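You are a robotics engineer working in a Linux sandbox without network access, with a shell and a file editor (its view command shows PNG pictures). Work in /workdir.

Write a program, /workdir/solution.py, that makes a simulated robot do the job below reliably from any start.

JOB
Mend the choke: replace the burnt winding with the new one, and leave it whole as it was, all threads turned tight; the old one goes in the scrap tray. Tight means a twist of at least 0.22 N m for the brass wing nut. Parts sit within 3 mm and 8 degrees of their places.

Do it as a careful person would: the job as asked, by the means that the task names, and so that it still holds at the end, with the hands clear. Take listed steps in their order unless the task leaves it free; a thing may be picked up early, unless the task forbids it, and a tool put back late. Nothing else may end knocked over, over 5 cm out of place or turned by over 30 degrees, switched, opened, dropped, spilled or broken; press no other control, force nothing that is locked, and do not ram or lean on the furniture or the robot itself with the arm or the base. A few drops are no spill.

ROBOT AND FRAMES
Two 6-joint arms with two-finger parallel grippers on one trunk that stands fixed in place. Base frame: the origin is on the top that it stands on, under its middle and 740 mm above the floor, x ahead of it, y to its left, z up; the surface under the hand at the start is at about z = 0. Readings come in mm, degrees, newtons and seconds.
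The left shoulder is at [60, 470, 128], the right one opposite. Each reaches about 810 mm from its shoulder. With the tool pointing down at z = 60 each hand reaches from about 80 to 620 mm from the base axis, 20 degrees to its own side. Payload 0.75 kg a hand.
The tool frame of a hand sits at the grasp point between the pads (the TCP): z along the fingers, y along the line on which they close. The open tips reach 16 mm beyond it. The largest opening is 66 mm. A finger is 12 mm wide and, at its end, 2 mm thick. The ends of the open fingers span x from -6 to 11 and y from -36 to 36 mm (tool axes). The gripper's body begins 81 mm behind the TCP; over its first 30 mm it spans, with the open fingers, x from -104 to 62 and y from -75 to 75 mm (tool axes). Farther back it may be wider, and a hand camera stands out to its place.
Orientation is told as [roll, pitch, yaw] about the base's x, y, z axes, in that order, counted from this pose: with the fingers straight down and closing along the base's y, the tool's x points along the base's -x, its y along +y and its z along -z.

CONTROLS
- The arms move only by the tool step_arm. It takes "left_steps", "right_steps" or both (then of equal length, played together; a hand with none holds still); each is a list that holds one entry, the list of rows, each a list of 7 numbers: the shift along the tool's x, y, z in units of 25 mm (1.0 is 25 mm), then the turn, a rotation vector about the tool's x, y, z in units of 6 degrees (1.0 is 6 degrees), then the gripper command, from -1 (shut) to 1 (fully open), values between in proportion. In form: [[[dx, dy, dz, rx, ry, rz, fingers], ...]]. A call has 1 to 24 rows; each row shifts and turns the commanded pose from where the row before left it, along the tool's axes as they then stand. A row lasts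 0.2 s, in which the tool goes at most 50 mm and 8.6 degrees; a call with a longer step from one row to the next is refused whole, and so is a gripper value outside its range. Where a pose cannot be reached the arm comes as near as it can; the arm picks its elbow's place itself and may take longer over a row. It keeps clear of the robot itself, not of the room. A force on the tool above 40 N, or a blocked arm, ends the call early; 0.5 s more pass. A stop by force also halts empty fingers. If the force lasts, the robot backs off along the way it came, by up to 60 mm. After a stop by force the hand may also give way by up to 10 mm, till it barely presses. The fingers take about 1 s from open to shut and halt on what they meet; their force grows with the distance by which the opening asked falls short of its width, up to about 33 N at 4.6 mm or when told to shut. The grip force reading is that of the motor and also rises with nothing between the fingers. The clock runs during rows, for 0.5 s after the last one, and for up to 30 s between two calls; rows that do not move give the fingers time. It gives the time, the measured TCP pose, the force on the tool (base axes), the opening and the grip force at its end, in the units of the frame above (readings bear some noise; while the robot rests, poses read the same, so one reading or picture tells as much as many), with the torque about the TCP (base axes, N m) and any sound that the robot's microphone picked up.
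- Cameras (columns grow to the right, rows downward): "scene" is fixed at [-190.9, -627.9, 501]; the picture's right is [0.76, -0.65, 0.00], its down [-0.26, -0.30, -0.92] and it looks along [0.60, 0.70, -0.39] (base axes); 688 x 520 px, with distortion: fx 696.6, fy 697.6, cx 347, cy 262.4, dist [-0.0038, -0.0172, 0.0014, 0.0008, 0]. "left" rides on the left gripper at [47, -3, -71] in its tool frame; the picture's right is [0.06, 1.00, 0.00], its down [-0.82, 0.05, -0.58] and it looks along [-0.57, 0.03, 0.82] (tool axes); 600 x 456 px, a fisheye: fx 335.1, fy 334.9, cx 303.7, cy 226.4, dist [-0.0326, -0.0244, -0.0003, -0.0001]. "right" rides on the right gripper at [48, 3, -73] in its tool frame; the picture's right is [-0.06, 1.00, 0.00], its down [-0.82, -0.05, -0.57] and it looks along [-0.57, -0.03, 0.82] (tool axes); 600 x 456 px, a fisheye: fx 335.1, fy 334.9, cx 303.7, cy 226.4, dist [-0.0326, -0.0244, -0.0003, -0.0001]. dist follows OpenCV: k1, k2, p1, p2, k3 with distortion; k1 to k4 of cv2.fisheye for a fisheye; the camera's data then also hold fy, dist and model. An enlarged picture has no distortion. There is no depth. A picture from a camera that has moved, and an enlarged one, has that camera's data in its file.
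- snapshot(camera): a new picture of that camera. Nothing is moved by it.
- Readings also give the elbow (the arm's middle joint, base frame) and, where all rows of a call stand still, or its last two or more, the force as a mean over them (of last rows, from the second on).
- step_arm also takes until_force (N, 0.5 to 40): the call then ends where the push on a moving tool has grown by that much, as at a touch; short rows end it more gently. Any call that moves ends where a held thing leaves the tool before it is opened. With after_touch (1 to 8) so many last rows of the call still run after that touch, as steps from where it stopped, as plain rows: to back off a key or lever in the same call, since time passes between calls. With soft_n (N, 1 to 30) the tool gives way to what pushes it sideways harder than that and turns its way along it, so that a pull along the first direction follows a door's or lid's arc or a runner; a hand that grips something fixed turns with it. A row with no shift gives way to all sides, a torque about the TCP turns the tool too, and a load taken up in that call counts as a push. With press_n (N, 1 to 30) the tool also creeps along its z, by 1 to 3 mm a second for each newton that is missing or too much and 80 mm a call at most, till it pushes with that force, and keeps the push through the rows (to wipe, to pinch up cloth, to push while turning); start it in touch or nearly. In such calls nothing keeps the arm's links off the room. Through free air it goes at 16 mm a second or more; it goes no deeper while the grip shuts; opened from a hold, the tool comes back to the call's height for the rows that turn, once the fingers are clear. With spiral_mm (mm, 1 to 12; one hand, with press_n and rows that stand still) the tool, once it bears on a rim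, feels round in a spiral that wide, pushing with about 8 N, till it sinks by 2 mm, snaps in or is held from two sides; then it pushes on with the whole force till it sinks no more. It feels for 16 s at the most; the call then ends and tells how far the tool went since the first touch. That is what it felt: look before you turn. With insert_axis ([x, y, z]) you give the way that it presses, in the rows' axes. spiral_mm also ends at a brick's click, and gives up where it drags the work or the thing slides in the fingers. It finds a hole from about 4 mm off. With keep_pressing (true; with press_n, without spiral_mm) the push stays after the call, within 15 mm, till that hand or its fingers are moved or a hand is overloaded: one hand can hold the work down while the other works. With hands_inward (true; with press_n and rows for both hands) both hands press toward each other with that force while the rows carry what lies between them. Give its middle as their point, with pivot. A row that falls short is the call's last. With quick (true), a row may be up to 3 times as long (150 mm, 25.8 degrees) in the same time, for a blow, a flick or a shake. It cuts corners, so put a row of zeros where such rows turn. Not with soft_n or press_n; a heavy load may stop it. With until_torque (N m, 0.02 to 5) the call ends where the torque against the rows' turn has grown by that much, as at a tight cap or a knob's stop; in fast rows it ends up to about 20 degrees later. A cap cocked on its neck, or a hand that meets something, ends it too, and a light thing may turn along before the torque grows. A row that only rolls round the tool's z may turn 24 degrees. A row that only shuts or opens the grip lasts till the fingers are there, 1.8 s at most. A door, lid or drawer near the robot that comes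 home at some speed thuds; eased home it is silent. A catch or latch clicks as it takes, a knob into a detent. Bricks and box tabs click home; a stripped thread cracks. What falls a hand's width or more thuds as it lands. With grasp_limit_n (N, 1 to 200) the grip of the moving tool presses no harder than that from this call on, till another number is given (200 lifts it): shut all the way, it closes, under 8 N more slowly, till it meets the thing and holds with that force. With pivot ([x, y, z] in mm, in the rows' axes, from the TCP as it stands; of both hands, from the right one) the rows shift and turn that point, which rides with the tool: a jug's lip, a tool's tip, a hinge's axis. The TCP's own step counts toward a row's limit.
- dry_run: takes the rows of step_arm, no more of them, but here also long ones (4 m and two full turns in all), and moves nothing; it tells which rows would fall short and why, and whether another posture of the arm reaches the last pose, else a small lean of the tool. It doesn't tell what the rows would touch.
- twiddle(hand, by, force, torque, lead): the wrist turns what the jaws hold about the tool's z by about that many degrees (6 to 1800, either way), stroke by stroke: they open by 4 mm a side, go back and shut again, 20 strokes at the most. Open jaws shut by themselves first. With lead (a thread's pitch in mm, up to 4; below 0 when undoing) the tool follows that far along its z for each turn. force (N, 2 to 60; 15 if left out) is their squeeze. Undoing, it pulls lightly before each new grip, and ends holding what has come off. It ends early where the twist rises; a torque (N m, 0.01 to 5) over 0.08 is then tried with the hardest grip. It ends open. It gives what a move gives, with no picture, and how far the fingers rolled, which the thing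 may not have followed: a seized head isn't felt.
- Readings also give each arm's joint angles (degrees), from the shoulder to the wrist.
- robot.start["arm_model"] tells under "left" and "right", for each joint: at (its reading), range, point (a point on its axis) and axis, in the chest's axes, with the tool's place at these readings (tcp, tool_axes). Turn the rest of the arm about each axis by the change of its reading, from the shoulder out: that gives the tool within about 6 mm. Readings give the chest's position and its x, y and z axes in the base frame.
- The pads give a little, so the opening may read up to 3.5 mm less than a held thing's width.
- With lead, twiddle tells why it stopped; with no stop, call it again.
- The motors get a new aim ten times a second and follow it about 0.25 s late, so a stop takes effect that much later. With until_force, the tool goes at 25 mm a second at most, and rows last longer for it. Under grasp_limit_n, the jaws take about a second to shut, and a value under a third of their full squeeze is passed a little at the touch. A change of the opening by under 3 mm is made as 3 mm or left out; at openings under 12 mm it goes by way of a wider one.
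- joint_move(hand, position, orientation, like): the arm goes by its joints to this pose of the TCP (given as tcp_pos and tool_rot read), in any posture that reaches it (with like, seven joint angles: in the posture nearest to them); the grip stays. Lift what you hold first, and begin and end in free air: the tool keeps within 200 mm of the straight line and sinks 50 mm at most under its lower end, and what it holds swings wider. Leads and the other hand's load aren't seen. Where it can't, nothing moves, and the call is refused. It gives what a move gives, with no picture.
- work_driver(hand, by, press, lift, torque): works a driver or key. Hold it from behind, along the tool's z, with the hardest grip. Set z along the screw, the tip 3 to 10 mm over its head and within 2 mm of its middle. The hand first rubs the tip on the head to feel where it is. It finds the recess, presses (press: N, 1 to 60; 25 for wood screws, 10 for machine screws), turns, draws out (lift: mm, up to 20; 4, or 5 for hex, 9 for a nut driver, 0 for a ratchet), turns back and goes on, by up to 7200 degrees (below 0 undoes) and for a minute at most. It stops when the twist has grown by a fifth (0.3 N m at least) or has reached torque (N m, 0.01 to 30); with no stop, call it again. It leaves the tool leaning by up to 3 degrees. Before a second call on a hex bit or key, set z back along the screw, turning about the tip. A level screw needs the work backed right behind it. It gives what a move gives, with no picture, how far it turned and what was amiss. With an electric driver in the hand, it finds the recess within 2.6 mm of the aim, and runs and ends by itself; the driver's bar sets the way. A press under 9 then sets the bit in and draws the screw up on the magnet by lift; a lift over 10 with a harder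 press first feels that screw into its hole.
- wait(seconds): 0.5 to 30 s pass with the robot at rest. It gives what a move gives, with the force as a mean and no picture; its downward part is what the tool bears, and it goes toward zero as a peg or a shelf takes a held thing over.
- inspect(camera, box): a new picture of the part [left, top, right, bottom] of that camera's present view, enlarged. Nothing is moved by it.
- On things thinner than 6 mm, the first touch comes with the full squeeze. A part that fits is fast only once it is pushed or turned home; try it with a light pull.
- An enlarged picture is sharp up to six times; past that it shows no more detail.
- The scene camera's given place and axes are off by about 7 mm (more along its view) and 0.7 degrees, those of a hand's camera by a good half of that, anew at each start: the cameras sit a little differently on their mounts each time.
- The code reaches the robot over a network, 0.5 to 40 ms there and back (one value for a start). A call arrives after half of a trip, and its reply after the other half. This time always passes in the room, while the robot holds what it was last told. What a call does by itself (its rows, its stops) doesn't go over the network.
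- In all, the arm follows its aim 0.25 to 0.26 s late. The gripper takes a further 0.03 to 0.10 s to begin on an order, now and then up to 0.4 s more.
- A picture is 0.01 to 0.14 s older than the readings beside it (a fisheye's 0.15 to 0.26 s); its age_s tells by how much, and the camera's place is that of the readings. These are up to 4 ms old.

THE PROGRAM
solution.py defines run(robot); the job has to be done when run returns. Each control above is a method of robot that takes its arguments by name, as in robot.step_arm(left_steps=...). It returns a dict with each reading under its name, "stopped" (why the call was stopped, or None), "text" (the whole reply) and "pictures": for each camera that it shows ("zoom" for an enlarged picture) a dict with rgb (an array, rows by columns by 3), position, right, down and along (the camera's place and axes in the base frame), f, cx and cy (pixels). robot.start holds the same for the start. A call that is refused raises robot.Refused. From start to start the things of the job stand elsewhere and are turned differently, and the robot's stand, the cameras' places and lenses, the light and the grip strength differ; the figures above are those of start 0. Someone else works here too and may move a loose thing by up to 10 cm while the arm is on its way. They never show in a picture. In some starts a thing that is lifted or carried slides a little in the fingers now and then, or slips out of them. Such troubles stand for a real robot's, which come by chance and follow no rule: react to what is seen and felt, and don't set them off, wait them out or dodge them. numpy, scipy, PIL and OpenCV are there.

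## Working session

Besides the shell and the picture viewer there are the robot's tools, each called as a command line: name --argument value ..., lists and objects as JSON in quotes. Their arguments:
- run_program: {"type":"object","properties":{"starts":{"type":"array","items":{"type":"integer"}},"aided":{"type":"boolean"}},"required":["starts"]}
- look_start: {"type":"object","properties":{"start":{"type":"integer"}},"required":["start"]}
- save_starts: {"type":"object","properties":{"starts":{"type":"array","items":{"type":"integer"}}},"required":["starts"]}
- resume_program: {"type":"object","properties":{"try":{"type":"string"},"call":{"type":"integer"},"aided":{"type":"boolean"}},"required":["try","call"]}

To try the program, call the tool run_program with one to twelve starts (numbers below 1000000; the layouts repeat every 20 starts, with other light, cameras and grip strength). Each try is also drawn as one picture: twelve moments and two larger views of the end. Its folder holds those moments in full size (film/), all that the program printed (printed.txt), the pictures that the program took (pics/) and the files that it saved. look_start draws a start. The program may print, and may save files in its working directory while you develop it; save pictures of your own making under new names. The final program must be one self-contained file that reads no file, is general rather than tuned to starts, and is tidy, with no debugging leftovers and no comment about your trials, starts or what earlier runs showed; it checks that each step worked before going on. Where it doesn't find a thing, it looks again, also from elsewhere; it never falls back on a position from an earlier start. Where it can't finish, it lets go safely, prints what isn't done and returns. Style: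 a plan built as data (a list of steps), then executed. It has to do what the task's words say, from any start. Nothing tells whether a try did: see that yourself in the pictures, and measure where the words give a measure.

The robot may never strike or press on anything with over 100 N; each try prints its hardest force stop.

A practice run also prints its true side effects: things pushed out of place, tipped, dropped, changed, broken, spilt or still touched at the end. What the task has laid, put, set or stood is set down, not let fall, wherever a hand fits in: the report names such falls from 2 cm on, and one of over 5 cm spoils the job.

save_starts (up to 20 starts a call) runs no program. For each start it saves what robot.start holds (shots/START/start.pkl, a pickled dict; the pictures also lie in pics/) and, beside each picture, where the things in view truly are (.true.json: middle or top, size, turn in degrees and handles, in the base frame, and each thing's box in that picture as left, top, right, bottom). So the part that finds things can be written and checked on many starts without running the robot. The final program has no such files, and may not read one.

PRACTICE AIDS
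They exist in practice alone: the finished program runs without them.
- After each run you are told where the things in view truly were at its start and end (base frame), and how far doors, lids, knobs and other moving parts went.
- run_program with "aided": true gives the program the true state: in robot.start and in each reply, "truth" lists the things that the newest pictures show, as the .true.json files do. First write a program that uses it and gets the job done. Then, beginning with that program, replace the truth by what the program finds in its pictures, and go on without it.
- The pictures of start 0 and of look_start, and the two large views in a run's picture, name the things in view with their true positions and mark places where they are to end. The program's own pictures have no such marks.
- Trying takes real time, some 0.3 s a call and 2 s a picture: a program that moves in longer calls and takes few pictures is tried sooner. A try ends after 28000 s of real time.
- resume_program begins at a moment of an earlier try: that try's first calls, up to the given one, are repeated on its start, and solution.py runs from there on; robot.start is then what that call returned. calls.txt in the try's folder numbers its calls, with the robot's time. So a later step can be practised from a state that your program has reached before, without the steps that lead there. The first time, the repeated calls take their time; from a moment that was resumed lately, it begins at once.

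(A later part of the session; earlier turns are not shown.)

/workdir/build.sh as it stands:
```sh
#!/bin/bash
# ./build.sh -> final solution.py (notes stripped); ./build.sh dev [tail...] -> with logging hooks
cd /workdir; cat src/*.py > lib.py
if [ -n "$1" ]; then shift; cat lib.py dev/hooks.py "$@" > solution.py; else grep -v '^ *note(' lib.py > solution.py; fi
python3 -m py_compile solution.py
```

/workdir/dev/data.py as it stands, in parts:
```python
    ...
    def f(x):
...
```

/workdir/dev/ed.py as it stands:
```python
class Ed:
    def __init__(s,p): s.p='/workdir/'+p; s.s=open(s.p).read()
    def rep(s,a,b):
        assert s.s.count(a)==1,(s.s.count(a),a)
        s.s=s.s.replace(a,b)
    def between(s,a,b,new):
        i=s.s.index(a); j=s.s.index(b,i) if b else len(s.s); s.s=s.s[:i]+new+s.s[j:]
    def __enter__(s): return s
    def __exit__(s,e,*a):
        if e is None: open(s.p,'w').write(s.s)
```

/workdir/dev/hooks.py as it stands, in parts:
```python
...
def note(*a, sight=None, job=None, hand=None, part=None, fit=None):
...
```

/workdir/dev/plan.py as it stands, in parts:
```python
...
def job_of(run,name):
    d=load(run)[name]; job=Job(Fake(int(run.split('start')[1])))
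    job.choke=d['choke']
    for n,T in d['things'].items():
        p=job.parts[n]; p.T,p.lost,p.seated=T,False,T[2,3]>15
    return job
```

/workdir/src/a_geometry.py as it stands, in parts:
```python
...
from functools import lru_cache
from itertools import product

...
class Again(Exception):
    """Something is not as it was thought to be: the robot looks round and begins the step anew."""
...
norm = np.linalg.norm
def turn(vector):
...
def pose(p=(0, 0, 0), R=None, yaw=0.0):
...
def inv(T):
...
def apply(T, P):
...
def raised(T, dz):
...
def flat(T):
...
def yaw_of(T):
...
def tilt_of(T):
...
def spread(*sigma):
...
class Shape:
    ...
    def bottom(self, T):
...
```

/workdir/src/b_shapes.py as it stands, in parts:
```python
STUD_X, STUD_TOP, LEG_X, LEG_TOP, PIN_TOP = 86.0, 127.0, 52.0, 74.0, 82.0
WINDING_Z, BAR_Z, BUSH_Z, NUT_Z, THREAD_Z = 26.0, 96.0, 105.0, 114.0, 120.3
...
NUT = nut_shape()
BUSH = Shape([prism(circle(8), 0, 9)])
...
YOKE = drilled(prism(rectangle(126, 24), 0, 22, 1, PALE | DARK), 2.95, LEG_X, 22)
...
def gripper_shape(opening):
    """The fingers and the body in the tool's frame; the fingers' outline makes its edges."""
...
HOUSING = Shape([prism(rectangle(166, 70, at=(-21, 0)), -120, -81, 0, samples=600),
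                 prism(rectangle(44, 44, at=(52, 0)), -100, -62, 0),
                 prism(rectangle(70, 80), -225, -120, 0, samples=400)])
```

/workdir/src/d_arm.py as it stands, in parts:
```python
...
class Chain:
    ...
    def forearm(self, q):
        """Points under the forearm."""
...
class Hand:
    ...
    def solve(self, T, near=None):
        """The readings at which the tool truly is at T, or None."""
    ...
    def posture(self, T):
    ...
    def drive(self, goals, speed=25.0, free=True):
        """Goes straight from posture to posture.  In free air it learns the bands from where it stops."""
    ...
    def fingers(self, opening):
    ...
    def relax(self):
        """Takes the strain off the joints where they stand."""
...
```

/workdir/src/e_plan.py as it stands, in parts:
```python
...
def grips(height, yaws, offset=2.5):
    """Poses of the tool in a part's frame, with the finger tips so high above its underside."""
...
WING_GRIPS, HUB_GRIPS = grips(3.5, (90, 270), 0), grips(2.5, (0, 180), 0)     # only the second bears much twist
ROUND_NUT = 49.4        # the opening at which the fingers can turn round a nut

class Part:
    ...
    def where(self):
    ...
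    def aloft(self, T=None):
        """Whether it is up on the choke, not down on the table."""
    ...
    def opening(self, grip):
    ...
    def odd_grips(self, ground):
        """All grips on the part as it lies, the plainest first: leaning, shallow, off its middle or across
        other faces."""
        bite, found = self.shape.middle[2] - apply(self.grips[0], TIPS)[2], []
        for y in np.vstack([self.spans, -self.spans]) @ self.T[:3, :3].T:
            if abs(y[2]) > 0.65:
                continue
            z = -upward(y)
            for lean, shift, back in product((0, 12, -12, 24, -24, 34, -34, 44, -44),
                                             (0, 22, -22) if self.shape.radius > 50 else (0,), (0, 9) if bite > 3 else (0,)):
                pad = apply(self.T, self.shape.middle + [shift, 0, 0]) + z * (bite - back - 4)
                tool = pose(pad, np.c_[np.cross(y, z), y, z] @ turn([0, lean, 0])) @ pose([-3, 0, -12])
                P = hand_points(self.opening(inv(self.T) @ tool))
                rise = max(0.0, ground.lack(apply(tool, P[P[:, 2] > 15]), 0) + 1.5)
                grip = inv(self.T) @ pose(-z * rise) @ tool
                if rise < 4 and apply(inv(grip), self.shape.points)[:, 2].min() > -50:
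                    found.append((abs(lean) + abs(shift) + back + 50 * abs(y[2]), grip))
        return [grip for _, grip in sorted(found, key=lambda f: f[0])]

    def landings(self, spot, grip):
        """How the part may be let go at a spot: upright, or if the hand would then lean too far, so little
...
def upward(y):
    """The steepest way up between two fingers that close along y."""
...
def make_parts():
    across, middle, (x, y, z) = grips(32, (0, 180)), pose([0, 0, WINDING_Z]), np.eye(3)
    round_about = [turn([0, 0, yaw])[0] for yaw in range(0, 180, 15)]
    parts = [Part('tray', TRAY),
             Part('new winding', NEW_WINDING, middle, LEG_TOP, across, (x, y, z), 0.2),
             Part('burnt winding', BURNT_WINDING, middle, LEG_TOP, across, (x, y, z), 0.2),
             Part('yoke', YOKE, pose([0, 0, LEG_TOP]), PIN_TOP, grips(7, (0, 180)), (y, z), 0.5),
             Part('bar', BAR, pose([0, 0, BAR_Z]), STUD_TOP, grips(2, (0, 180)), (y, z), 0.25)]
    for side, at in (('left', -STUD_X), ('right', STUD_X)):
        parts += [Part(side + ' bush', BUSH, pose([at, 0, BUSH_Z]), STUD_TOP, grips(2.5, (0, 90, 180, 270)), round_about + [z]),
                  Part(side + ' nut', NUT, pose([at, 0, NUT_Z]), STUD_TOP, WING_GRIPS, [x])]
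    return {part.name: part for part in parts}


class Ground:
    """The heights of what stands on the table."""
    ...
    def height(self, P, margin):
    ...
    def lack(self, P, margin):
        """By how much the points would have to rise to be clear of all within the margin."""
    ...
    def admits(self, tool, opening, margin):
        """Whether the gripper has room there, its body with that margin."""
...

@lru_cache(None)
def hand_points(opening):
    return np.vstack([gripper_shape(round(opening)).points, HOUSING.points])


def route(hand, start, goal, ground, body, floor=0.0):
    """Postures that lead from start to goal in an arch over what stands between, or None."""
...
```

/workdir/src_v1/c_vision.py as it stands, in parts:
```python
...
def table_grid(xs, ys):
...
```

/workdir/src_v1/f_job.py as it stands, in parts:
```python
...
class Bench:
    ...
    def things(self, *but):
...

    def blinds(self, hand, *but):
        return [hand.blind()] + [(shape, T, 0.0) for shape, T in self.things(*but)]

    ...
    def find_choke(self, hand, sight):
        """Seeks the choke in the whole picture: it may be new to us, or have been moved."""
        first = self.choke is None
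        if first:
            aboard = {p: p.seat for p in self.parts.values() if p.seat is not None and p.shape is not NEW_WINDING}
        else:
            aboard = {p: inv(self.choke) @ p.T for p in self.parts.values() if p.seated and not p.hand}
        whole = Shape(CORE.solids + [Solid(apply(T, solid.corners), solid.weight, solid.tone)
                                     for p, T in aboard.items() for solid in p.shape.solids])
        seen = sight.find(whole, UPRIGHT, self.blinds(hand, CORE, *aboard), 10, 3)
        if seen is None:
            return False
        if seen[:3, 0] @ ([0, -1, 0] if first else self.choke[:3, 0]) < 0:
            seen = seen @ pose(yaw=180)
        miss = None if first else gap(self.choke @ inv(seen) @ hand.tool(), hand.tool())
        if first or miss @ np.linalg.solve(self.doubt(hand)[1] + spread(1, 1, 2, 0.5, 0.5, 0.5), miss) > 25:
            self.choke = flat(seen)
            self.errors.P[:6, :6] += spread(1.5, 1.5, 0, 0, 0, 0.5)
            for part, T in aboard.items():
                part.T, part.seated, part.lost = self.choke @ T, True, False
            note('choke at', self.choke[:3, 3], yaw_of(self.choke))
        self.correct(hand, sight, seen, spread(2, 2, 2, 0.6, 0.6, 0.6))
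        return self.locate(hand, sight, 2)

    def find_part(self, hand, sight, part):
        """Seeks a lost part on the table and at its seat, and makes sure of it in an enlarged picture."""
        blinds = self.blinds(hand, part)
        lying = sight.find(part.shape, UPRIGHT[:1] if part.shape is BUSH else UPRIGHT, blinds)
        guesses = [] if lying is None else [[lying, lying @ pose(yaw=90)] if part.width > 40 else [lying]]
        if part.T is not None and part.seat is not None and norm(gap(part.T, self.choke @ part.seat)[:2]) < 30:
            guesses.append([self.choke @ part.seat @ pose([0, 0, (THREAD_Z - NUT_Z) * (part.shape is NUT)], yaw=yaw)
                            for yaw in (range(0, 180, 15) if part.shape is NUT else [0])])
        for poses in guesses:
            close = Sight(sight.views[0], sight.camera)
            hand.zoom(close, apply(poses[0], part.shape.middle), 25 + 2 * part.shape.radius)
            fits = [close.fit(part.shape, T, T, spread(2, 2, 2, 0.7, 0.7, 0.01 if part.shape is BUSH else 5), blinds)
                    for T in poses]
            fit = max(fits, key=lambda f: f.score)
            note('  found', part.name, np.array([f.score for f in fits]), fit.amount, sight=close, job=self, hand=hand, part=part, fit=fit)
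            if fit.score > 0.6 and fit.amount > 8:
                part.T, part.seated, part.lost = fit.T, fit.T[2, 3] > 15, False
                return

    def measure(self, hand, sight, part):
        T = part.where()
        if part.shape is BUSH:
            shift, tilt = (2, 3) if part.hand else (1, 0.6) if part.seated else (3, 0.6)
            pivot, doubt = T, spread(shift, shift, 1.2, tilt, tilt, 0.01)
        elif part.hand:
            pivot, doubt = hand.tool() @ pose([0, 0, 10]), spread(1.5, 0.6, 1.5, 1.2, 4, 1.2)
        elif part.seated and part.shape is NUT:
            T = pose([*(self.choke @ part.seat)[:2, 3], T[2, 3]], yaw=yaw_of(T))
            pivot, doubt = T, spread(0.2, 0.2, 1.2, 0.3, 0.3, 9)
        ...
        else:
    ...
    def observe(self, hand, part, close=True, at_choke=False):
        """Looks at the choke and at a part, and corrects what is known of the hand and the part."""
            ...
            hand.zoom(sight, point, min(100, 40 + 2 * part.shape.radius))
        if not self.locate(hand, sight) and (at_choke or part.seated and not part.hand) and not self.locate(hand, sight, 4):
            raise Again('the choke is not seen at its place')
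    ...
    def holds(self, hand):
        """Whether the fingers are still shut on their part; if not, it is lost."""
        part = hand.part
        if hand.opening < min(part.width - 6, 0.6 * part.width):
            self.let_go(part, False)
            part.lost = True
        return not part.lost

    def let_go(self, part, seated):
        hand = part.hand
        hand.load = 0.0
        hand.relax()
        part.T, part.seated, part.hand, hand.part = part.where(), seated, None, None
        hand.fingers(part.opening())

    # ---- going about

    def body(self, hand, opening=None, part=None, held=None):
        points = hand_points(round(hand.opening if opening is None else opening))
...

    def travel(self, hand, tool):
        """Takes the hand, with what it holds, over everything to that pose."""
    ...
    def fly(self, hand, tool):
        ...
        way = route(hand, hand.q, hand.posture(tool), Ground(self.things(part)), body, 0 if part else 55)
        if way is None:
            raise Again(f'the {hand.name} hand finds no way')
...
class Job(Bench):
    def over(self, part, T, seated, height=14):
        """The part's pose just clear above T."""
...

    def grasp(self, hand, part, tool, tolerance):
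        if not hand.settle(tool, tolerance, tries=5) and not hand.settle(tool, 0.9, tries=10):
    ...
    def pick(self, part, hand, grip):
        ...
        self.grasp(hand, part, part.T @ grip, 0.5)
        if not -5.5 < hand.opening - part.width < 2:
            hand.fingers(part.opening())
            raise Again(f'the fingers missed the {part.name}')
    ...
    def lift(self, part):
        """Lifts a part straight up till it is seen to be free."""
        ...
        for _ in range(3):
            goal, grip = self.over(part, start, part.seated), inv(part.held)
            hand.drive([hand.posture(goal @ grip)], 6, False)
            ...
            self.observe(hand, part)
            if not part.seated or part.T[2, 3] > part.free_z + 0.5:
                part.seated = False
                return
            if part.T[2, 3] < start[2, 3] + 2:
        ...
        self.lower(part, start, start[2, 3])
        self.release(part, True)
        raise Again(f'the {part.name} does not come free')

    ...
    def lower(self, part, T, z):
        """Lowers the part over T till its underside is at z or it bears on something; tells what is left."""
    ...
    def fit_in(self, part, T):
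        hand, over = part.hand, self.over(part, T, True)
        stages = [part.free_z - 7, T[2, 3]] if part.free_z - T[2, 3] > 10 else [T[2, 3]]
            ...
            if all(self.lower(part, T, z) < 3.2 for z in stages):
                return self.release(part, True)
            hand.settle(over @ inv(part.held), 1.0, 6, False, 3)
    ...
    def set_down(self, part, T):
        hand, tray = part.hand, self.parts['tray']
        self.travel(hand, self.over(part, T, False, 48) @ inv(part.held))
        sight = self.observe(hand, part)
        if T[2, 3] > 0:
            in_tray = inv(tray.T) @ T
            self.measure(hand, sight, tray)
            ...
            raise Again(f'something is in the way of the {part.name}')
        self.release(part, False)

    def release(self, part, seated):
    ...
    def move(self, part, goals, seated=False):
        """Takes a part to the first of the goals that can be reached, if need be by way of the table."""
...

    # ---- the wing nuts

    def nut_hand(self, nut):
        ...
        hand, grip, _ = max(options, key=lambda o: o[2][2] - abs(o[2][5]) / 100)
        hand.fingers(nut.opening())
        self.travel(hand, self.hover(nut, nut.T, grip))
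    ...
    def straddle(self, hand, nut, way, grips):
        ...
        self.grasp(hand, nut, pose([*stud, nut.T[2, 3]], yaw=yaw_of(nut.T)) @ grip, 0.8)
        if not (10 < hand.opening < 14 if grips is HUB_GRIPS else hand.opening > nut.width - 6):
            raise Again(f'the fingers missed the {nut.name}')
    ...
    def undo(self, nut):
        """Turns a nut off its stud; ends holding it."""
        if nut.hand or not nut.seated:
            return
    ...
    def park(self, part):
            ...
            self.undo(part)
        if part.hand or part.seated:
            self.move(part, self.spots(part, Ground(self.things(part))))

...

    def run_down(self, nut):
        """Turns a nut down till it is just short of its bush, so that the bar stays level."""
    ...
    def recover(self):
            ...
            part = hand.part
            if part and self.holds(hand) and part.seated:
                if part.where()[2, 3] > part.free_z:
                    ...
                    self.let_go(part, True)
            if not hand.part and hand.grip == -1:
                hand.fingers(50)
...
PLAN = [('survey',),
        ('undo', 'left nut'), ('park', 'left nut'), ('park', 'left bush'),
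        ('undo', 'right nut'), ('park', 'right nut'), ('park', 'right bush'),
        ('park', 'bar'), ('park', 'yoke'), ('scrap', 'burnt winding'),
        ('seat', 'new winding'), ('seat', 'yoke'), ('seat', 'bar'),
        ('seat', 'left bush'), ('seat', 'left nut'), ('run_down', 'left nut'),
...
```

```bash
cd /workdir && python3 - <<'E'
import sys; sys.path.insert(0,'dev')
from ed import Ed
with Ed('src/e_plan.py') as e:
    e.rep('''        """All grips on the part as it lies, the plainest first: leaning, shallow, off its middle or across
        other faces."""''','''        """More grips on the part as it lies: leaning, shallow, off its middle or across other faces."""''')
    e.rep('''found.append((abs(lean) + abs(shift) + back + 50 * abs(y[2]), grip))
        return [grip for _, grip in sorted(found, key=lambda f: f[0])]''','''found.append(grip)
        return found''')
with Ed('src/f_job.py') as e:
    e.rep('''    def blinds(self, hand, *but):''','''    def seated(self, part):
        """Whether the part is on its leg, its pins or its studs."""
        if part.lost or part.seat is None:
            return False
        miss = inv(self.choke @ part.seat) @ part.where()
        return norm(miss[:2, 3]) < 6 and tilt_of(miss) < 7 and -5 < miss[2, 3] < part.free_z - part.seat[2, 3]

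    def blinds(self, hand, *but):''')
    e.rep("if p.seated and not p.hand}","if self.seated(p) and not p.hand}")
    e.rep("part.T, part.seated, part.lost = self.choke @ T, True, False","part.T, part.lost = self.choke @ T, False")
    e.rep("if part.width > 40 else","if part.free_z == LEG_TOP else")
    e.rep("part.T, part.seated, part.lost = fit.T, fit.T[2, 3] > 15, False","part.T, part.lost = fit.T, False")
    e.between('''        T = part.where()
        if part.shape is BUSH:''','''        blinds = self.blinds(hand, part)
        fit = sight.fit(part.shape, T, pivot''','''        T, seated = part.where(), self.seated(part)
        if not part.hand and not seated and (part.aloft() or tilt_of(T) > 4 or tilt_of(hand.tool()) < 174):
            pivot, doubt = pose(apply(T, part.shape.middle)), spread(3, 3, 3, 2, 2, 3)
        elif part.shape is BUSH:
            shift, tilt = (2, 3) if part.hand else (1, 0.6) if seated else (3, 0.6)
            pivot, doubt = T, spread(shift, shift, 1.2, tilt, tilt, 0.01)
        elif part.hand:
            pivot, doubt = hand.tool() @ pose([0, 0, 10]), spread(1.5, 0.6, 1.5, 1.2, 4, 1.2)
        elif seated and part.shape is NUT:
            T = pose([*(self.choke @ part.seat)[:2, 3], T[2, 3]], yaw=yaw_of(T))
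            pivot, doubt = T, spread(0.2, 0.2, 1.2, 0.3, 0.3, 9)
        elif seated:
            pivot, doubt = T, spread(0.8, 0.8, 1.2, 0.7, 0.7, 1)
        else:
            pivot, doubt = T, spread(3, 3, 1.5, 0.6, 0.6, 5)
''')
    e.rep("(at_choke or part.seated and not part.hand)","(at_choke or part.aloft() and not part.hand)")
    e.between('''        part = hand.part
        if hand.opening < min(''','''    # ---- going about''','''        part = hand.part
        width = part.width(inv(part.held))
        if hand.opening < min(width - 6, 0.6 * width):
            self.let_go(part)
            part.lost = True
        return not part.lost

    def let_go(self, part):
        hand = part.hand
        hand.load = 0.0
        hand.relax()
        part.T, part.hand, hand.part = part.where(), None, None
        hand.fingers(part.opening(inv(part.held)))

''')
    e.between('''    def body(self, hand''','''    def travel(self''','''    def way(self, hand, start, goal, ground, part, held):
        """Postures that carry a part from start to goal, or None.  Between the table and the choke's middle
        it goes square to the choke's side, and rises or sinks beside it."""
        body = np.vstack([hand_points(part.width(inv(held))), apply(held, part.shape.points)])
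        stops = [start, goal]
        for order in (1, -1):
            tool = hand.tool(stops[::order][0])
            here, there = [inv(self.choke) @ hand.tool(q) @ held for q in (start, goal)[::order]]
            if norm(here[:2, 3]) < 40 and norm(there[:2, 3]) > 70 and there[2, 3] < 60:
                side = np.sign(there[1, 3])
                high = pose(self.choke[:3, 1] * side * (58 - (side * apply(here, part.shape.points)[:, 1]).min())) @ tool
                low = raised(high, max(ground.lack(apply(high, body), 14) + 11, 35 - part.shape.bottom(here)))
                beside = [hand.solve(T) for T in (high, low)[::order]]
                if all(q is not None and q[2] > 20 for q in beside):
                    stops[1:1] = beside
        legs = [route(hand, a, b, ground, body) for a, b in zip(stops, stops[1:])]
        return None if None in legs else sum(legs, [])

''')
    e.between('''        part = hand.part
        body = self.body(''','''        if way is None:''','''        part, goal, ground = hand.part, hand.posture(tool), Ground(self.things(hand.part))
        if part:
            way = self.way(hand, hand.q, goal, ground, part, part.held)
        else:
            way = route(hand, hand.q, goal, ground, hand_points(hand.opening), 55)
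''')
    e.between('''    def over(self, part''','''    def grasp(self''','''    def over(self, part, T, height=14):
        """The part's pose just clear above T."""
        return raised(T, max(8, part.free_z + 5 - part.shape.bottom(T)) if part.aloft(T) else height)

    def hover(self, part, T, grip):
        """The tool's pose with its tips just above the part."""
        tool = T @ grip
        up = upward(tool[:3, 1])
        return pose(up * (((apply(T, part.shape.points) - apply(tool, TIPS)) @ up).max() + 11)) @ tool

    def postures(self, hand, grip, part, T, ground, height=14):
        """The hand's postures at the part, above it and with it lifted; None if it lacks reach or room."""
        if not ground.admits(T @ grip, part.opening(grip), 8):
            return None
        found = []
        for tool in (T @ grip, self.hover(part, T, grip), self.over(part, T, height) @ grip):
            found.append(hand.solve(tool))
            if found[-1] is None or ground.lack(hand.chain.forearm(found[-1]), 40) > -8:
                return None
        return np.array(found)

    def takes(self, part, T, grips, ground):
        """The ways to take the part at T, as (hand, grip, postures), the easiest first."""
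        def awkward(hand, grip, Q):
            return (norm(apply(grip, TIPS) - apply(part.grips[0], TIPS)) - tilt_of(T @ grip) + abs(Q[:, 5]).max() / 8
                    + 1.5 * max(0, 50 - Q[:, 2].min()) - 20 * ground.admits(T @ grip, part.opening(grip), 16))
        found = [(hand, grip, self.postures(hand, grip, part, T, ground)) for hand, grip in product(self.hands, grips)]
        return sorted((take for take in found if take[2] is not None), key=lambda take: awkward(*take))

    def choose(self, part, takes, T, ground):
        """Of these takes, the hand and grip that best bring the part to T, or None."""
        options, on_table = [], part.shape.bottom(T) < 1
        for hand, grip, there in takes:
            here = self.postures(hand, grip, part, T, ground, 48)
            if here is None or on_table and (here[0, 2] < 48 or not ground.admits(T @ grip, part.opening(grip), 22)):
                continue
            if self.way(hand, there[-1], here[-1], ground, part, inv(grip)) is not None:
                Q = np.vstack([there, here])
                options.append((abs(Q[0, 5] - Q[-1, 5]) + abs(Q[:, 5]).max() + 4 * max(0, 45 - Q[:, 2].min()), hand, grip))
        return min(options, key=lambda o: o[0])[1:] if options else None

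    def spots(self, part, ground, hands):
        """Free places on the table for a part within the reach of these hands, the nearest first."""
        places, near, found = table_grid(np.arange(190, 521, 15), np.arange(-330, 331, 15)), part.where(), []
        reach = np.max([norm((places - hand.chain.points[1])[:, :2], axis=1) for hand in hands], 0)
        in_line = (abs(apply(inv(self.choke), places)[:, 1]) < 70) & (part.shape.radius > 30)
        for yaw in (0, 180, 90, -90):
            R = turn([0, 0, yaw_of(near) + yaw])
            P = places[:, None] + part.shape.points[::3] @ R.T
            free = (ground.height(P, 44).max(1) == 0) & (P[..., 0].min(1) > 150) & (reach < 545)
            between_arms = (abs(P[..., 1]).min(1) < 70) & (places[:, 0] < 300) & (len(hands) == 1)
            cost = norm(places - near[:3, 3], axis=1) + abs(yaw) / 3 + 3 * np.maximum(0, reach - 490)
            cost += 200 * between_arms + 60 * in_line
            found += [(c, pose(p, R)) for c, p in zip(cost[free], places[free])]
        return [T for _, T in sorted(found, key=lambda f: f[0])]

    def plan_move(self, part, goals):
        """A hand, a grip and where to take the part: to the first goal that can be reached, or else to a
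        free place on the table from which it can go on."""
        ground = Ground(self.things(part))
        takes = [(part.hand, inv(part.held), part.hand.q[None])] if part.hand else self.takes(part, part.T, part.grips, ground)
        for T in goals:
            choice = self.choose(part, takes, T, ground)
            if choice:
                return (*choice, T)
        ends = [take[:2] for T in goals for take in self.takes(part, T, part.grips, ground)]
        if not part.hand:
            takes += self.takes(part, part.T, part.odd_grips(ground), ground)
        for hand in dict.fromkeys(take[0] for take in takes):
            onward = [end for end in ends if end[0] is hand] or ends or [(hand, grip) for grip in part.grips]
            spots = self.spots(part, ground, {hand, onward[0][0]})
            spots = list(islice((T for T in spots if any(self.postures(*end, part, T, ground) is not None for end in onward)), 80))
            for take, spot in product((take for take in takes if take[0] is hand), spots):
                for T in part.landings(spot, take[1]):
                    if self.choose(part, [take], T, ground):
                        return (*take[:2], T)
        raise Again(f'no hand can take the {part.name} to its place')

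''')
    e.rep('''        hand.fingers(part.opening())
        self.travel(hand, self.hover(part, part.T, grip))''','''        hand.fingers(part.opening(grip))
        self.travel(hand, self.hover(part, part.T, grip))''')
    e.rep('''        if not -5.5 < hand.opening - part.width < 2:
            hand.fingers(part.opening())''','''        if not -5.5 < hand.opening - part.width(grip) < 2:
            hand.fingers(part.opening(grip))''')
    e.rep("self.over(part, start, part.seated), inv","self.over(part, start), inv")
    e.rep('''            if not part.seated or part.T[2, 3] > part.free_z + 0.5:
                part.seated = False
                return''','''            if not part.aloft(start) or part.shape.bottom(part.T) > part.free_z - 0.5:
                return''')
    e.rep('''        self.release(part, True)
        raise Again(f'the {part.name} does not come free')''','''        self.release(part)
        raise Again(f'the {part.name} does not come free')''')
    e.rep("self.over(part, T, True)","self.over(part, T)")
    e.rep("return self.release(part, True)","return self.release(part)")
    e.rep("self.over(part, T, False, 48) @ inv(part.held))","self.over(part, T, 48) @ inv(part.held))")
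    e.rep("        if T[2, 3] > 0:\n","        if part.shape.bottom(T) > 1:\n")
    e.between('''        self.release(part, False)
''','''    # ---- the wing nuts''','''        self.release(part, tilt_of(T) > 5)

    def release(self, part, tipping=False):
        hand = part.hand
        self.let_go(part)
        hand.drive([hand.posture(self.hover(part, part.T, inv(part.held)))], 10)
        if tipping:
            part.lost = True
            raise Again(f'the {part.name} has been turned over')
        self.observe(hand, part)

    def bring(self, part, goals, there):
        """Moves a part till it is there."""
        for _ in range(4):
            if not part.hand and there():
                return
            hand, grip, T = self.plan_move(part, goals)
            note('move', part.name, hand.name, T[:3, 3], yaw_of(T), 'slant', tilt_of(T), 'lean', 180 - tilt_of(part.where() @ grip), 180 - tilt_of(T @ grip))
            if not part.hand:
                self.pick(part, hand, grip)
                self.lift(part)
            (self.fit_in if part.aloft(T) else self.set_down)(part, T)
        raise Again(f'the {part.name} does not get to its place')

''')
    e.s=e.s.replace('nut.opening()','ROUND_NUT')
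    e.rep("hand.opening > nut.width - 6)","hand.opening > 27.5)")
    e.rep("if nut.hand or not nut.seated:","if nut.hand or not self.seated(nut):")
    e.between('''        if part.hand or part.seated:
            self.move(''','''    def run_down(''','''        self.bring(part, [], lambda: apply(part.T, part.shape.points)[:, 2].max() < (30 if part.free_z > LEG_TOP else 55))

    def scrap(self, part):
        tray = self.parts['tray']
        self.bring(part, [flat(tray.T) @ pose([0, 0, 4], yaw=yaw) for yaw in (0, 180, 90, -90)],
                   lambda: (abs(apply(inv(tray.T) @ part.T, part.shape.middle)) < [62, 37, 35]).all())

    def seat(self, part):
        def in_place():
            miss = inv(seat) @ part.T
            return norm(miss[:2, 3]) < 2.5 and abs(miss[2, 3] + 1) < 3.8 and tilt_of(miss) < 4
        seat = raised(self.choke @ part.seat, (THREAD_Z - NUT_Z) * (part.shape is NUT))
        self.bring(part, [seat @ pose(yaw=yaw) for yaw in ((0, 180, 90, -90) if part.shape in (NUT, BUSH) else (0, 180))], in_place)

''')
    e.between('''            if part and self.holds(hand) and part.seated:''','''            if not hand.part and hand.grip''','''            if part and self.holds(hand) and self.seated(part):
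                self.lower(part, part.where(), part.seat[2, 3])
                self.let_go(part)
''')
with Ed('src/e_plan.py') as e:
    e.rep('''@lru_cache(None)
def hand_points(opening):
    return np.vstack([gripper_shape(round(opening)).points, HOUSING.points])''','''def hand_points(opening):
    return np.vstack([gripper_shape(round(opening)).points, HOUSING.points])''')
with Ed('src/a_geometry.py') as e:
    e.rep("import product","import islice, product")
E
./build.sh dev && cat > dev/t6.py <<'E'
from plan import *
import time
def show(job,part,goals):
    t=time.time()
    try:
        h,g,T=job.plan_move(part,goals)
        print('%-14s'%part.name,h.name,'from',part.T[:3,3].round(),'to',T[:3,3].round(),'yaw %.0f slant %.0f lean %.0f -> %.0f'%(yaw_of(T),tilt_of(T),180-tilt_of(part.T@g),180-tilt_of(T@g)),'%.1fs'%(time.time()-t)); return T
    except Again as e: print(part.name,part.T[:3,3].round(),e,'%.1fs'%(time.time()-t))
def seats(job,p):
    seat=raised(job.choke@p.seat,(THREAD_Z-NUT_Z)*(p.shape is NUT))
    return [seat@pose(yaw=y) for y in ((0,180,90,-90) if p.shape in (NUT,BUSH) else (0,180))]
def trays(job): return [flat(job.parts['tray'].T)@pose([0,0,4],yaw=y) for y in (0,180,90,-90)]
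def whole(job):
    for st in PLAN:
        if st[0] not in('park','scrap','seat'): continue
        p=job.parts[st[1]]
        goals=[] if st[0]=='park' else trays(job) if st[0]=='scrap' else seats(job,p)
        for _ in range(3):
            T=show(job,p,goals)
            if T is None: return
            p.T=T
            if not goals or any(T is g for g in goals): break
if __name__=='__main__':
    for run in sys.argv[1:]:
        print('==',run); whole(job_of(run,'o004'))
E
sed -i 's/p.T,p.lost,p.seated=T,False,T\[2,3\]>15/p.T,p.lost=T,False/' dev/plan.py; cd dev && python3 t6.py 020_start53 020_start52
```

```text
== 020_start53
left nut       left from [371. 148. 114.] to [430. 225.   0.] yaw -92 slant 0 lean 0 -> 0 0.5s
left bush      left from [371. 148. 105.] to [295. 225.   0.] yaw -92 slant 0 lean 0 -> 0 1.3s
right nut      right from [366. -24. 114.] to [295. -90.   0.] yaw -92 slant 0 lean 0 -> 0 0.5s
right bush     right from [366. -24. 105.] to [ 235. -105.    0.] yaw -92 slant 0 lean 0 -> 0 1.6s
bar            left from [369.  62.  96.] to [220. 180.   0.] yaw -92 slant 0 lean 0 -> 0 0.6s
yoke           left from [369.  62.  74.] to [505. 270.   0.] yaw -92 slant 0 lean 0 -> 0 0.7s
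burnt winding  left from [369.  62.  26.] to [205.   0.   0.] yaw -92 slant 0 lean 0 -> 0 0.4s
burnt winding  right from [205.   0.   0.] to [ 421. -212.    4.] yaw -92 slant 0 lean 0 -> 0 0.1s
new winding    left from [535.  53.   2.] to [415. 315.   0.] yaw -171 slant 0 lean 34 -> 34 0.5s
new winding    left from [415. 315.   0.] to [369.  62.  26.] yaw -92 slant 0 lean 0 -> 0 0.1s
yoke           left from [505. 270.   0.] to [369.  62.  74.] yaw -92 slant 0 lean 0 -> 0 0.1s
bar            left from [220. 180.   0.] to [369.  62.  96.] yaw -92 slant 0 lean 0 -> 0 0.1s
left bush      left from [295. 225.   0.] to [371. 148. 105.] yaw -92 slant 0 lean 0 -> 0 0.1s
left nut       left from [430. 225.   0.] to [371. 148. 120.] yaw -92 slant 0 lean 0 -> 0 0.1s
right bush     right from [ 235. -105.    0.] to [366. -24. 105.] yaw -92 slant 0 lean 0 -> 0 0.1s
right nut      right from [295. -90.   0.] to [366. -24. 120.] yaw -92 slant 0 lean 0 -> 0 0.1s
== 020_start52
left nut       left from [354.  46. 115.] to [280. 120.   0.] yaw -92 slant 0 lean 0 -> 0 0.6s
left bush      left from [355.  46. 105.] to [220.  90.   0.] yaw -92 slant 0 lean 0 -> 0 1.5s
right nut      right from [ 350. -126.  114.] to [ 280. -195.    0.] yaw -92 slant 0 lean 0 -> 0 0.5s
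right bush     right from [ 350. -126.  105.] to [ 235. -120.    0.] yaw -92 slant 0 lean 0 -> 0 1.4s
bar            right from [352. -40.  96.] to [ 205. -270.    0.] yaw -92 slant 0 lean 0 -> 0 0.5s
yoke           right from [352. -40.  74.] to [ 460. -120.    0.] yaw -92 slant 0 lean 0 -> 0 0.5s
burnt winding  right from [352. -40.  26.] to [ 403. -312.    4.] yaw -92 slant 0 lean 0 -> 0 0.1s
new winding    left from [405. 110.   1.] to [205.   0.   0.] yaw -10 slant 0 lean 2 -> 0 0.5s
new winding    right from [205.   0.   0.] to [352. -40.  26.] yaw -92 slant 0 lean 0 -> 0 0.1s
yoke           right from [ 460. -120.    0.] to [352. -40.  74.] yaw -92 slant 0 lean 0 -> 0 0.1s
bar            right from [ 205. -270.    0.] to [352. -40.  96.] yaw -92 slant 0 lean 0 -> 0 0.1s
left bush      left from [220.  90.   0.] to [355.  46. 105.] yaw -92 slant 0 lean 0 -> 0 0.1s
left nut       left from [280. 120.   0.] to [355.  46. 120.] yaw -92 slant 0 lean 0 -> 0 0.1s
right bush     right from [ 235. -120.    0.] to [ 350. -126.  105.] yaw -92 slant 0 lean 0 -> 0 0.1s
right nut      right from [ 280. -195.    0.] to [ 350. -126.  120.] yaw -92 slant 0 lean 0 -> 0 0.1s
```

```bash
cd /workdir/dev && cat > t7.py <<'E'
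from t6 import *
import io,contextlib
rng=np.random.default_rng(int(sys.argv[1])); side=len(sys.argv)>2
runs=['020_start%d'%s for s in (47,48,49,51,52,53,54,55,56,57,58,59)]
n=bad=odd=0
for run in runs[int(sys.argv[1])%2::2]:
    job=job_of(run,'o004')
    for st in PLAN:
        if st[0] not in('park','scrap','seat'): continue
        p=job.parts[st[1]]
        goals=[] if st[0]=='park' else trays(job) if st[0]=='scrap' else seats(job,p)
        if st[0]=='seat' and not (side and p.shape is NUT):
            T0=p.T; g=Ground(job.things(p))
            for k in range(2 if side else 6):
                while 1:
                    a=rng.uniform(0,6.3); r=rng.uniform(50,100)
                    T=pose(T0[:3,3]*[1,1,0]+[r*np.cos(a),r*np.sin(a),0],yaw=yaw_of(T0)+rng.uniform(-30,30))
                    if side: T=T@pose(R=turn([90,0,0])); T=raised(T,-p.shape.bottom(T))
                    if g.height(apply(T,p.shape.points),8).max()==0: break
                p.T=T; f=io.StringIO()
                with contextlib.redirect_stdout(f): R=show(job,p,goals)
                n+=1; bad+=R is None
                if R is None or side or 'lean 0' not in f.getvalue(): odd+=1; print(run[-2:],f.getvalue().strip(),'' if R is not None else ('choke',job.choke[:2,3].round(),'yaw',round(yaw_of(T))))
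            p.T=T0
        for _ in range(3):
            with contextlib.redirect_stdout(io.StringIO()): T=show(job,p,goals)
            if T is None: print('BASE FAIL',run,st); break
            p.T=T
            if not goals or any(T is g for g in goals): break
print(n,'odd',odd,'bad',bad)
E
(python3 t7.py 0 > /tmp/a0 &  python3 t7.py 1 > /tmp/a1; wait); cat /tmp/a0 /tmp/a1 | cut -c1-150
```

```text
47 bar            left from [294. 153.   0.] to [220. 225.   0.] yaw -122 slant 0 lean 12 -> 12 0.5s 
47 left bush      left from [298.  99.   0.] to [280. 105.   0.] yaw -109 slant 0 lean 12 -> 12 0.8s 
47 left bush      left from [297.  74.   0.] to [280.  90.   0.] yaw -107 slant 0 lean 12 -> 12 0.9s 
47 left bush      left from [349. 202.   0.] to [370. 240.   0.] yaw -119 slant 0 lean 34 -> 34 0.7s 
47 left nut       left from [376. 224.   0.] to [370. 255.   0.] yaw -90 slant 0 lean 44 -> 44 0.4s 
47 right nut      right from [362. -57.   0.] to [310. -90.   0.] yaw -79 slant 0 lean 44 -> 44 0.5s 
47 right nut      right from [ 347. -142.    0.] to [ 310. -135.    0.] yaw -69 slant 0 lean 12 -> 12 0.5s 
49 new winding    left from [513.  41.   0.] to [505. 255.   0.] yaw -113 slant 0 lean 24 -> 24 0.5s 
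49 new winding    left from [530.  67.   0.] to [505. 255.   0.] yaw -61 slant 0 lean 24 -> 24 0.5s 
49 left nut       left from [450. 135.   0.] to [460. 180.   0.] yaw -109 slant 0 lean 12 -> 12 0.4s 
49 left nut       left from [383. 192.   0.] to [385. 225.   0.] yaw -79 slant 0 lean 24 -> 24 0.5s 
49 right bush     left from [266. -25.   0.] to [205.   0.   0.] yaw -80 slant 0 lean 12 -> 12 1.1s 
49 right nut      left from [289. -18.   0.] to [220.   0.   0.] yaw -83 slant 0 lean 24 -> 24 0.5s 
52 yoke           right from [498. -51.   0.] to [ 460. -105.    0.] yaw -90 slant 0 lean 24 -> 24 0.5s 
52 yoke           right from [471. -36.   0.] to [ 475. -120.    0.] yaw -80 slant 0 lean 12 -> 12 0.5s 
52 yoke           right from [493. -27.   0.] to [ 475. -120.    0.] yaw -81 slant 0 lean 24 -> 24 0.5s 
52 yoke           right from [486. -42.   0.] to [ 475. -120.    0.] yaw -74 slant 0 lean 24 -> 24 0.6s 
52 left bush      left from [290.  22.   0.] to [220.  90.   0.] yaw -106 slant 0 lean 24 -> 24 0.9s 
52 left nut       right from [287.  40.   0.] to [205.   0.   0.] yaw -102 slant 0 lean 24 -> 24 0.6s 
52 left nut       left from [266.  47.   0.] to [250.  90.   0.] yaw -62 slant 0 lean 12 -> 12 0.7s 
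52 right bush     right from [269. -71.   0.] to [250. -90.   0.] yaw -96 slant 0 lean 12 -> 12 1.0s 
52 right bush     right from [ 294. -162.    0.] to [ 250. -120.    0.] yaw -97 slant 0 lean 24 -> 24 0.6s 
52 right nut      right from [ 258. -137.    0.] to [ 250. -135.    0.] yaw -83 slant 0 lean 12 -> 12 0.5s 
52 right nut      right from [ 271. -102.    0.] to [ 250. -105.    0.] yaw -105 slant 0 lean 24 -> 24 0.5s 
54 left bush      left from [253. 139.   0.] to [235. 150.   0.] yaw -107 slant 0 lean 24 -> 24 0.9s 
54 left bush      left from [303. 186.   0.] to [265. 210.   0.] yaw -75 slant 0 lean 12 -> 12 0.8s 
56 yoke           left from [601. 222.   0.] to [505. 270.   0.] yaw -103 slant 0 lean 12 -> 12 0.8s 
56 yoke           left from [449. 186.   0.] to [475. 225.   0.] yaw -77 slant 0 lean 34 -> 34 0.5s 
56 yoke           left from [455. 191.   0.] to [475. 225.   0.] yaw -84 slant 0 lean 24 -> 24 0.6s 
56 left nut       left from [370. 218.   0.] to [400. 255.   0.] yaw -72 slant 0 lean 44 -> 44 0.5s 
56 left nut       left from [359. 218.   0.] to [355. 255.   0.] yaw -119 slant 0 lean 34 -> 34 0.5s 
56 right bush     left from [294.  43.   0.] to [220.  90.   0.] yaw -91 slant 0 lean 12 -> 12 1.1s 
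56 right bush     left from [292.  29.   0.] to [220.  90.   0.] yaw -88 slant 0 lean 12 -> 12 1.1s 
58 left bush      left from [295.  84.   0.] to [265.  90.   0.] yaw -118 slant 0 lean 24 -> 24 0.7s 
58 left bush      left from [325. 203.   0.] to [295. 225.   0.] yaw -76 slant 0 lean 24 -> 24 0.7s 
58 left bush      left from [311. 198.   0.] to [295. 225.   0.] yaw -115 slant 0 lean 24 -> 24 0.8s 
58 left nut       left from [373. 226.   0.] to [400. 255.   0.] yaw -88 slant 0 lean 44 -> 44 0.4s 
58 right nut      right from [270.   7.   0.] to [265. -90.   0.] yaw -118 slant 0 lean 12 -> 12 0.6s 
252 odd 38 bad 0
48 new winding    left from [553. 117.   0.] to [490. 150.   0.] yaw -86 slant 0 lean 24 -> 24 0.5s 
48 new winding    left from [525.  75.   0.] to [490. 135.   0.] yaw 12 slant 0 lean 24 -> 24 0.5s 
48 new winding    left from [577. 152.   0.] to [490. 150.   0.] yaw -79 slant 0 lean 24 -> 24 0.5s 
48 new winding    left from [575. 118.   0.] to [490. 150.   0.] yaw -79 slant 0 lean 24 -> 24 0.5s 
48 new winding    left from [505.  58.   0.] to [490. 135.   0.] yaw 34 slant 0 lean 12 -> 12 0.5s 
48 new winding    left from [565. 156.   0.] to [490. 150.   0.] yaw 6 slant 0 lean 12 -> 12 0.5s 
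48 left bush      left from [358. 227.   0.] to [355. 240.   0.] yaw -96 slant 0 lean 12 -> 12 0.9s 
48 left bush      left from [283. 143.   0.] to [265. 150.   0.] yaw -96 slant 0 lean 12 -> 12 0.9s 
48 right nut      right from [ 334. -163.    0.] to [ 295. -165.    0.] yaw -63 slant 0 lean 12 -> 12 0.5s 
51 bar            left from [277. 171.   0.] to [280. 225.   0.] yaw 10 slant 0 lean 12 -> 12 0.5s 
51 left bush      left from [300. 107.   0.] to [265. 105.   0.] yaw -119 slant 0 lean 24 -> 24 0.7s 
51 left bush      left from [275. 103.   0.] to [265. 105.   0.] yaw -115 slant 0 lean 12 -> 12 1.0s 
51 right nut      left from [328. -69.   0.] to [205.   0.   0.] yaw -108 slant 0 lean 44 -> 44 0.6s 
51 right nut      right from [331. -75.   0.] to [295. -90.   0.] yaw -116 slant 0 lean 44 -> 44 0.6s 
51 right nut      left from [269. -12.   0.] to [220.   0.   0.] yaw -72 slant 0 lean 12 -> 12 0.6s 
51 right nut      left from [273. -26.   0.] to [205.   0.   0.] yaw -71 slant 0 lean 12 -> 12 0.6s 
53 new winding    right from [564.   2.   0.] to [220.   0.   0.] yaw -163 slant 0 lean 44 -> 44 0.4s 
53 new winding    left from [555. 112.   0.] to [415. 315.   0.] yaw -171 slant 0 lean 24 -> 24 0.5s 
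53 new winding    left from [555. 140.   0.] to [415. 315.   0.] yaw 176 slant 0 lean 12 -> 12 0.6s 
53 new winding    left from [600.  14.   0.] to [415. 315.   0.] yaw 177 slant 0 lean 44 -> 44 0.5s 
53 new winding    left from [569. 119.   0.] to [415. 315.   0.] yaw -178 slant 0 lean 24 -> 24 0.5s 
53 left bush      left from [282. 132.   0.] to [265. 135.   0.] yaw -119 slant 0 lean 12 -> 12 0.9s 
53 left nut       left from [356. 197.   0.] to [325. 225.   0.] yaw -114 slant 0 lean 34 -> 34 0.5s 
53 right bush     right from [283. -22.   0.] to [235. -90.   0.] yaw -112 slant 0 lean 12 -> 12 1.1s 
53 right bush     left from [280. -32.   0.] to [205.   0.   0.] yaw -98 slant 0 lean 12 -> 12 1.1s 
53 right nut      left from [284.  -9.   0.] to [220.   0.   0.] yaw -74 slant 0 lean 24 -> 24 0.6s 
53 right nut      right from [359. -82.   0.] to [ 310. -105.    0.] yaw -75 slant 0 lean 34 -> 34 0.5s 
53 right nut      right from [353. -83.   0.] to [ 310. -120.    0.] yaw -103 slant 0 lean 44 -> 44 0.4s 
55 new winding    left from [541. 124.   0.] to [490. 150.   0.] yaw -97 slant 0 lean 12 -> 12 0.6s 
55 new winding    left from [482.  46.   0.] to [490. 165.   0.] yaw -136 slant 0 lean 12 -> 12 0.5s 
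55 new winding    left from [550.  59.   0.] to [490. 165.   0.] yaw -27 slant 0 lean 24 -> 24 0.5s 
55 new winding    left from [535. 113.   0.] to [490. 165.   0.] yaw -92 slant 0 lean 12 -> 12 0.5s 
55 left nut       left from [354. 207.   0.] to [340. 240.   0.] yaw -107 slant 0 lean 34 -> 34 0.5s 
55 right bush     right from [311. -44.   0.] to [250. -90.   0.] yaw -66 slant 0 lean 12 -> 12 1.0s 
57 new winding    left from [314. 168.   0.] to [430. 135.   0.] yaw 10 slant 0 lean 12 -> 12 0.5s 
57 left bush      left from [217.  50.   0.] to [205.  90.   0.] yaw -73 slant 0 lean 12 -> 12 1.1s 
57 left nut       left from [301. 184.   0.] to [325. 195.   0.] yaw -65 slant 0 lean 24 -> 24 0.5s 
57 left nut       left from [254. 113.   0.] to [205. 120.   0.] yaw -70 slant 0 lean 34 -> 34 0.5s 
57 left nut       left from [323. 159.   0.] to [325. 210.   0.] yaw -94 slant 0 lean 44 -> 44 0.4s 
57 right nut [ 311. -132.    0.] no hand can take the right nut to its place 0.1s ('choke', array([310.,  24.]), 'yaw', -78)
57 right nut      right from [ 293. -122.    0.] to [ 250. -150.    0.] yaw -104 slant 0 lean 44 -> 44 0.4s 
57 right nut      right from [ 288. -121.    0.] to [ 250. -150.    0.] yaw -90 slant 0 lean 34 -> 34 0.4s 
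57 right nut      right from [234. -71.   0.] to [205. -90.   0.] yaw -77 slant 0 lean 24 -> 24 0.5s 
59 new winding    left from [550. 121.   0.] to [490. 195.   0.] yaw -103 slant 0 lean 12 -> 12 0.5s 
59 new winding    left from [409. 208.   0.] to [490. 195.   0.] yaw -105 slant 0 lean 12 -> 12 0.5s 
59 new winding    left from [576. 154.   0.] to [490. 195.   0.] yaw -107 slant 0 lean 12 -> 12 0.5s 
59 left bush      left from [303.  49.   0.] to [280.  90.   0.] yaw -84 slant 0 lean 12 -> 12 0.9s 
59 left bush      left from [312. 176.   0.] to [265. 135.   0.] yaw -65 slant 0 lean 24 -> 24 0.7s 
59 left nut       left from [317. 121.   0.] to [280. 120.   0.] yaw -97 slant 0 lean 24 -> 24 0.5s 
59 left nut       left from [297. 142.   0.] to [265. 135.   0.] yaw -69 slant 0 lean 24 -> 24 0.5s 
59 right bush     right from [343. -62.   0.] to [265. -90.   0.] yaw -103 slant 0 lean 34 -> 34 0.6s 
59 right nut      right from [334. -50.   0.] to [310. -90.   0.] yaw -81 slant 0 lean 24 -> 24 0.5s 
252 odd 52 bad 1
```

```bash
cd /workdir && python3 - <<'E'
import sys; sys.path.insert(0,'dev')
from ed import Ed
with Ed('src/e_plan.py') as e:
    e.rep('''        bite, found = self.shape.middle[2] - apply(self.grips[0], TIPS)[2], []
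''','''        bite, found = self.shape.middle[2] - apply(self.grips[0], TIPS)[2], []
        shifts, backs = (0, 22, -22) if self.shape.radius > 50 else (0,), (0, 9) if self.shape is YOKE else (0,)
''')
    e.rep('''product((0, 12, -12, 24, -24, 34, -34, 44, -44),
                                             (0, 22, -22) if self.shape.radius > 50 else (0,), (0, 9) if bite > 3 else (0,)):''','''product((0, 12, -12, 24, -24, 34, -34, 44, -44), shifts, backs):''')
    e.rep("WING_GRIPS, [x])]","WING_GRIPS, (x, y))]")
E
./build.sh dev; cd dev; (python3 t7.py 0 s > /tmp/a0 &  python3 t7.py 1 s > /tmp/a1; wait); cat /tmp/a0 /tmp/a1 | grep -E "no hand|odd" | cut -c1-150;  cat /tmp/a0 /tmp/a1 | grep slant | awk '{n=($2=="left"||$2=="right"||$2=="new")?$3:$2; s=""; for(i=1;i<=NF;i++) if($i=="slant") s=$(i+1)" lean "$(i+3)"->"$(i+5); c[n" slant "s]++; t=$NF+0; if(t>m)m=t} END{for(k in c) print k,c[k]; print "max t",m}' | sort
```

```text
52 yoke [ 511. -142.   12.] no hand can take the yoke to its place 0.7s ('choke', array([352., -40.]), 'yaw', -78)
60 odd 60 bad 1
60 odd 60 bad 0
bar slant 33 lean 24->57 1
bar slant 45 lean 0->45 6
bar slant 56 lean 0->34 16
bar slant 56 lean 12->34 1
bush slant 30 lean 19->48 1
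bush slant 41 lean 12->37 1
bush slant 41 lean 19->37 1
bush slant 51 lean 0->39 39
bush slant 51 lean 12->39 1
bush slant 51 lean 15->39 2
bush slant 51 lean 19->27 1
bush slant 51 lean 30->39 2
max t 1
winding slant 29 lean 24->37 1
winding slant 36 lean 0->54 11
winding slant 36 lean 12->42 2
winding slant 36 lean 12->54 6
winding slant 36 lean 24->54 2
winding slant 36 lean 34->54 1
winding slant 36 lean 44->54 1
yoke slant 37 lean 0->53 23
```

```bash
cd /workdir && ls runs/016_start50/pics/*left.png | tail -24 | head -6; python3 dev/mont.py -c 3 $(ls runs/016_start50/pics/*_left.png | tail -14 | head -6)
```

```text
runs/016_start50/pics/473_left.png
runs/016_start50/pics/481_left.png
runs/016_start50/pics/489_left.png
runs/016_start50/pics/491_left.png
runs/016_start50/pics/494_left.png
runs/016_start50/pics/503_left.png
```

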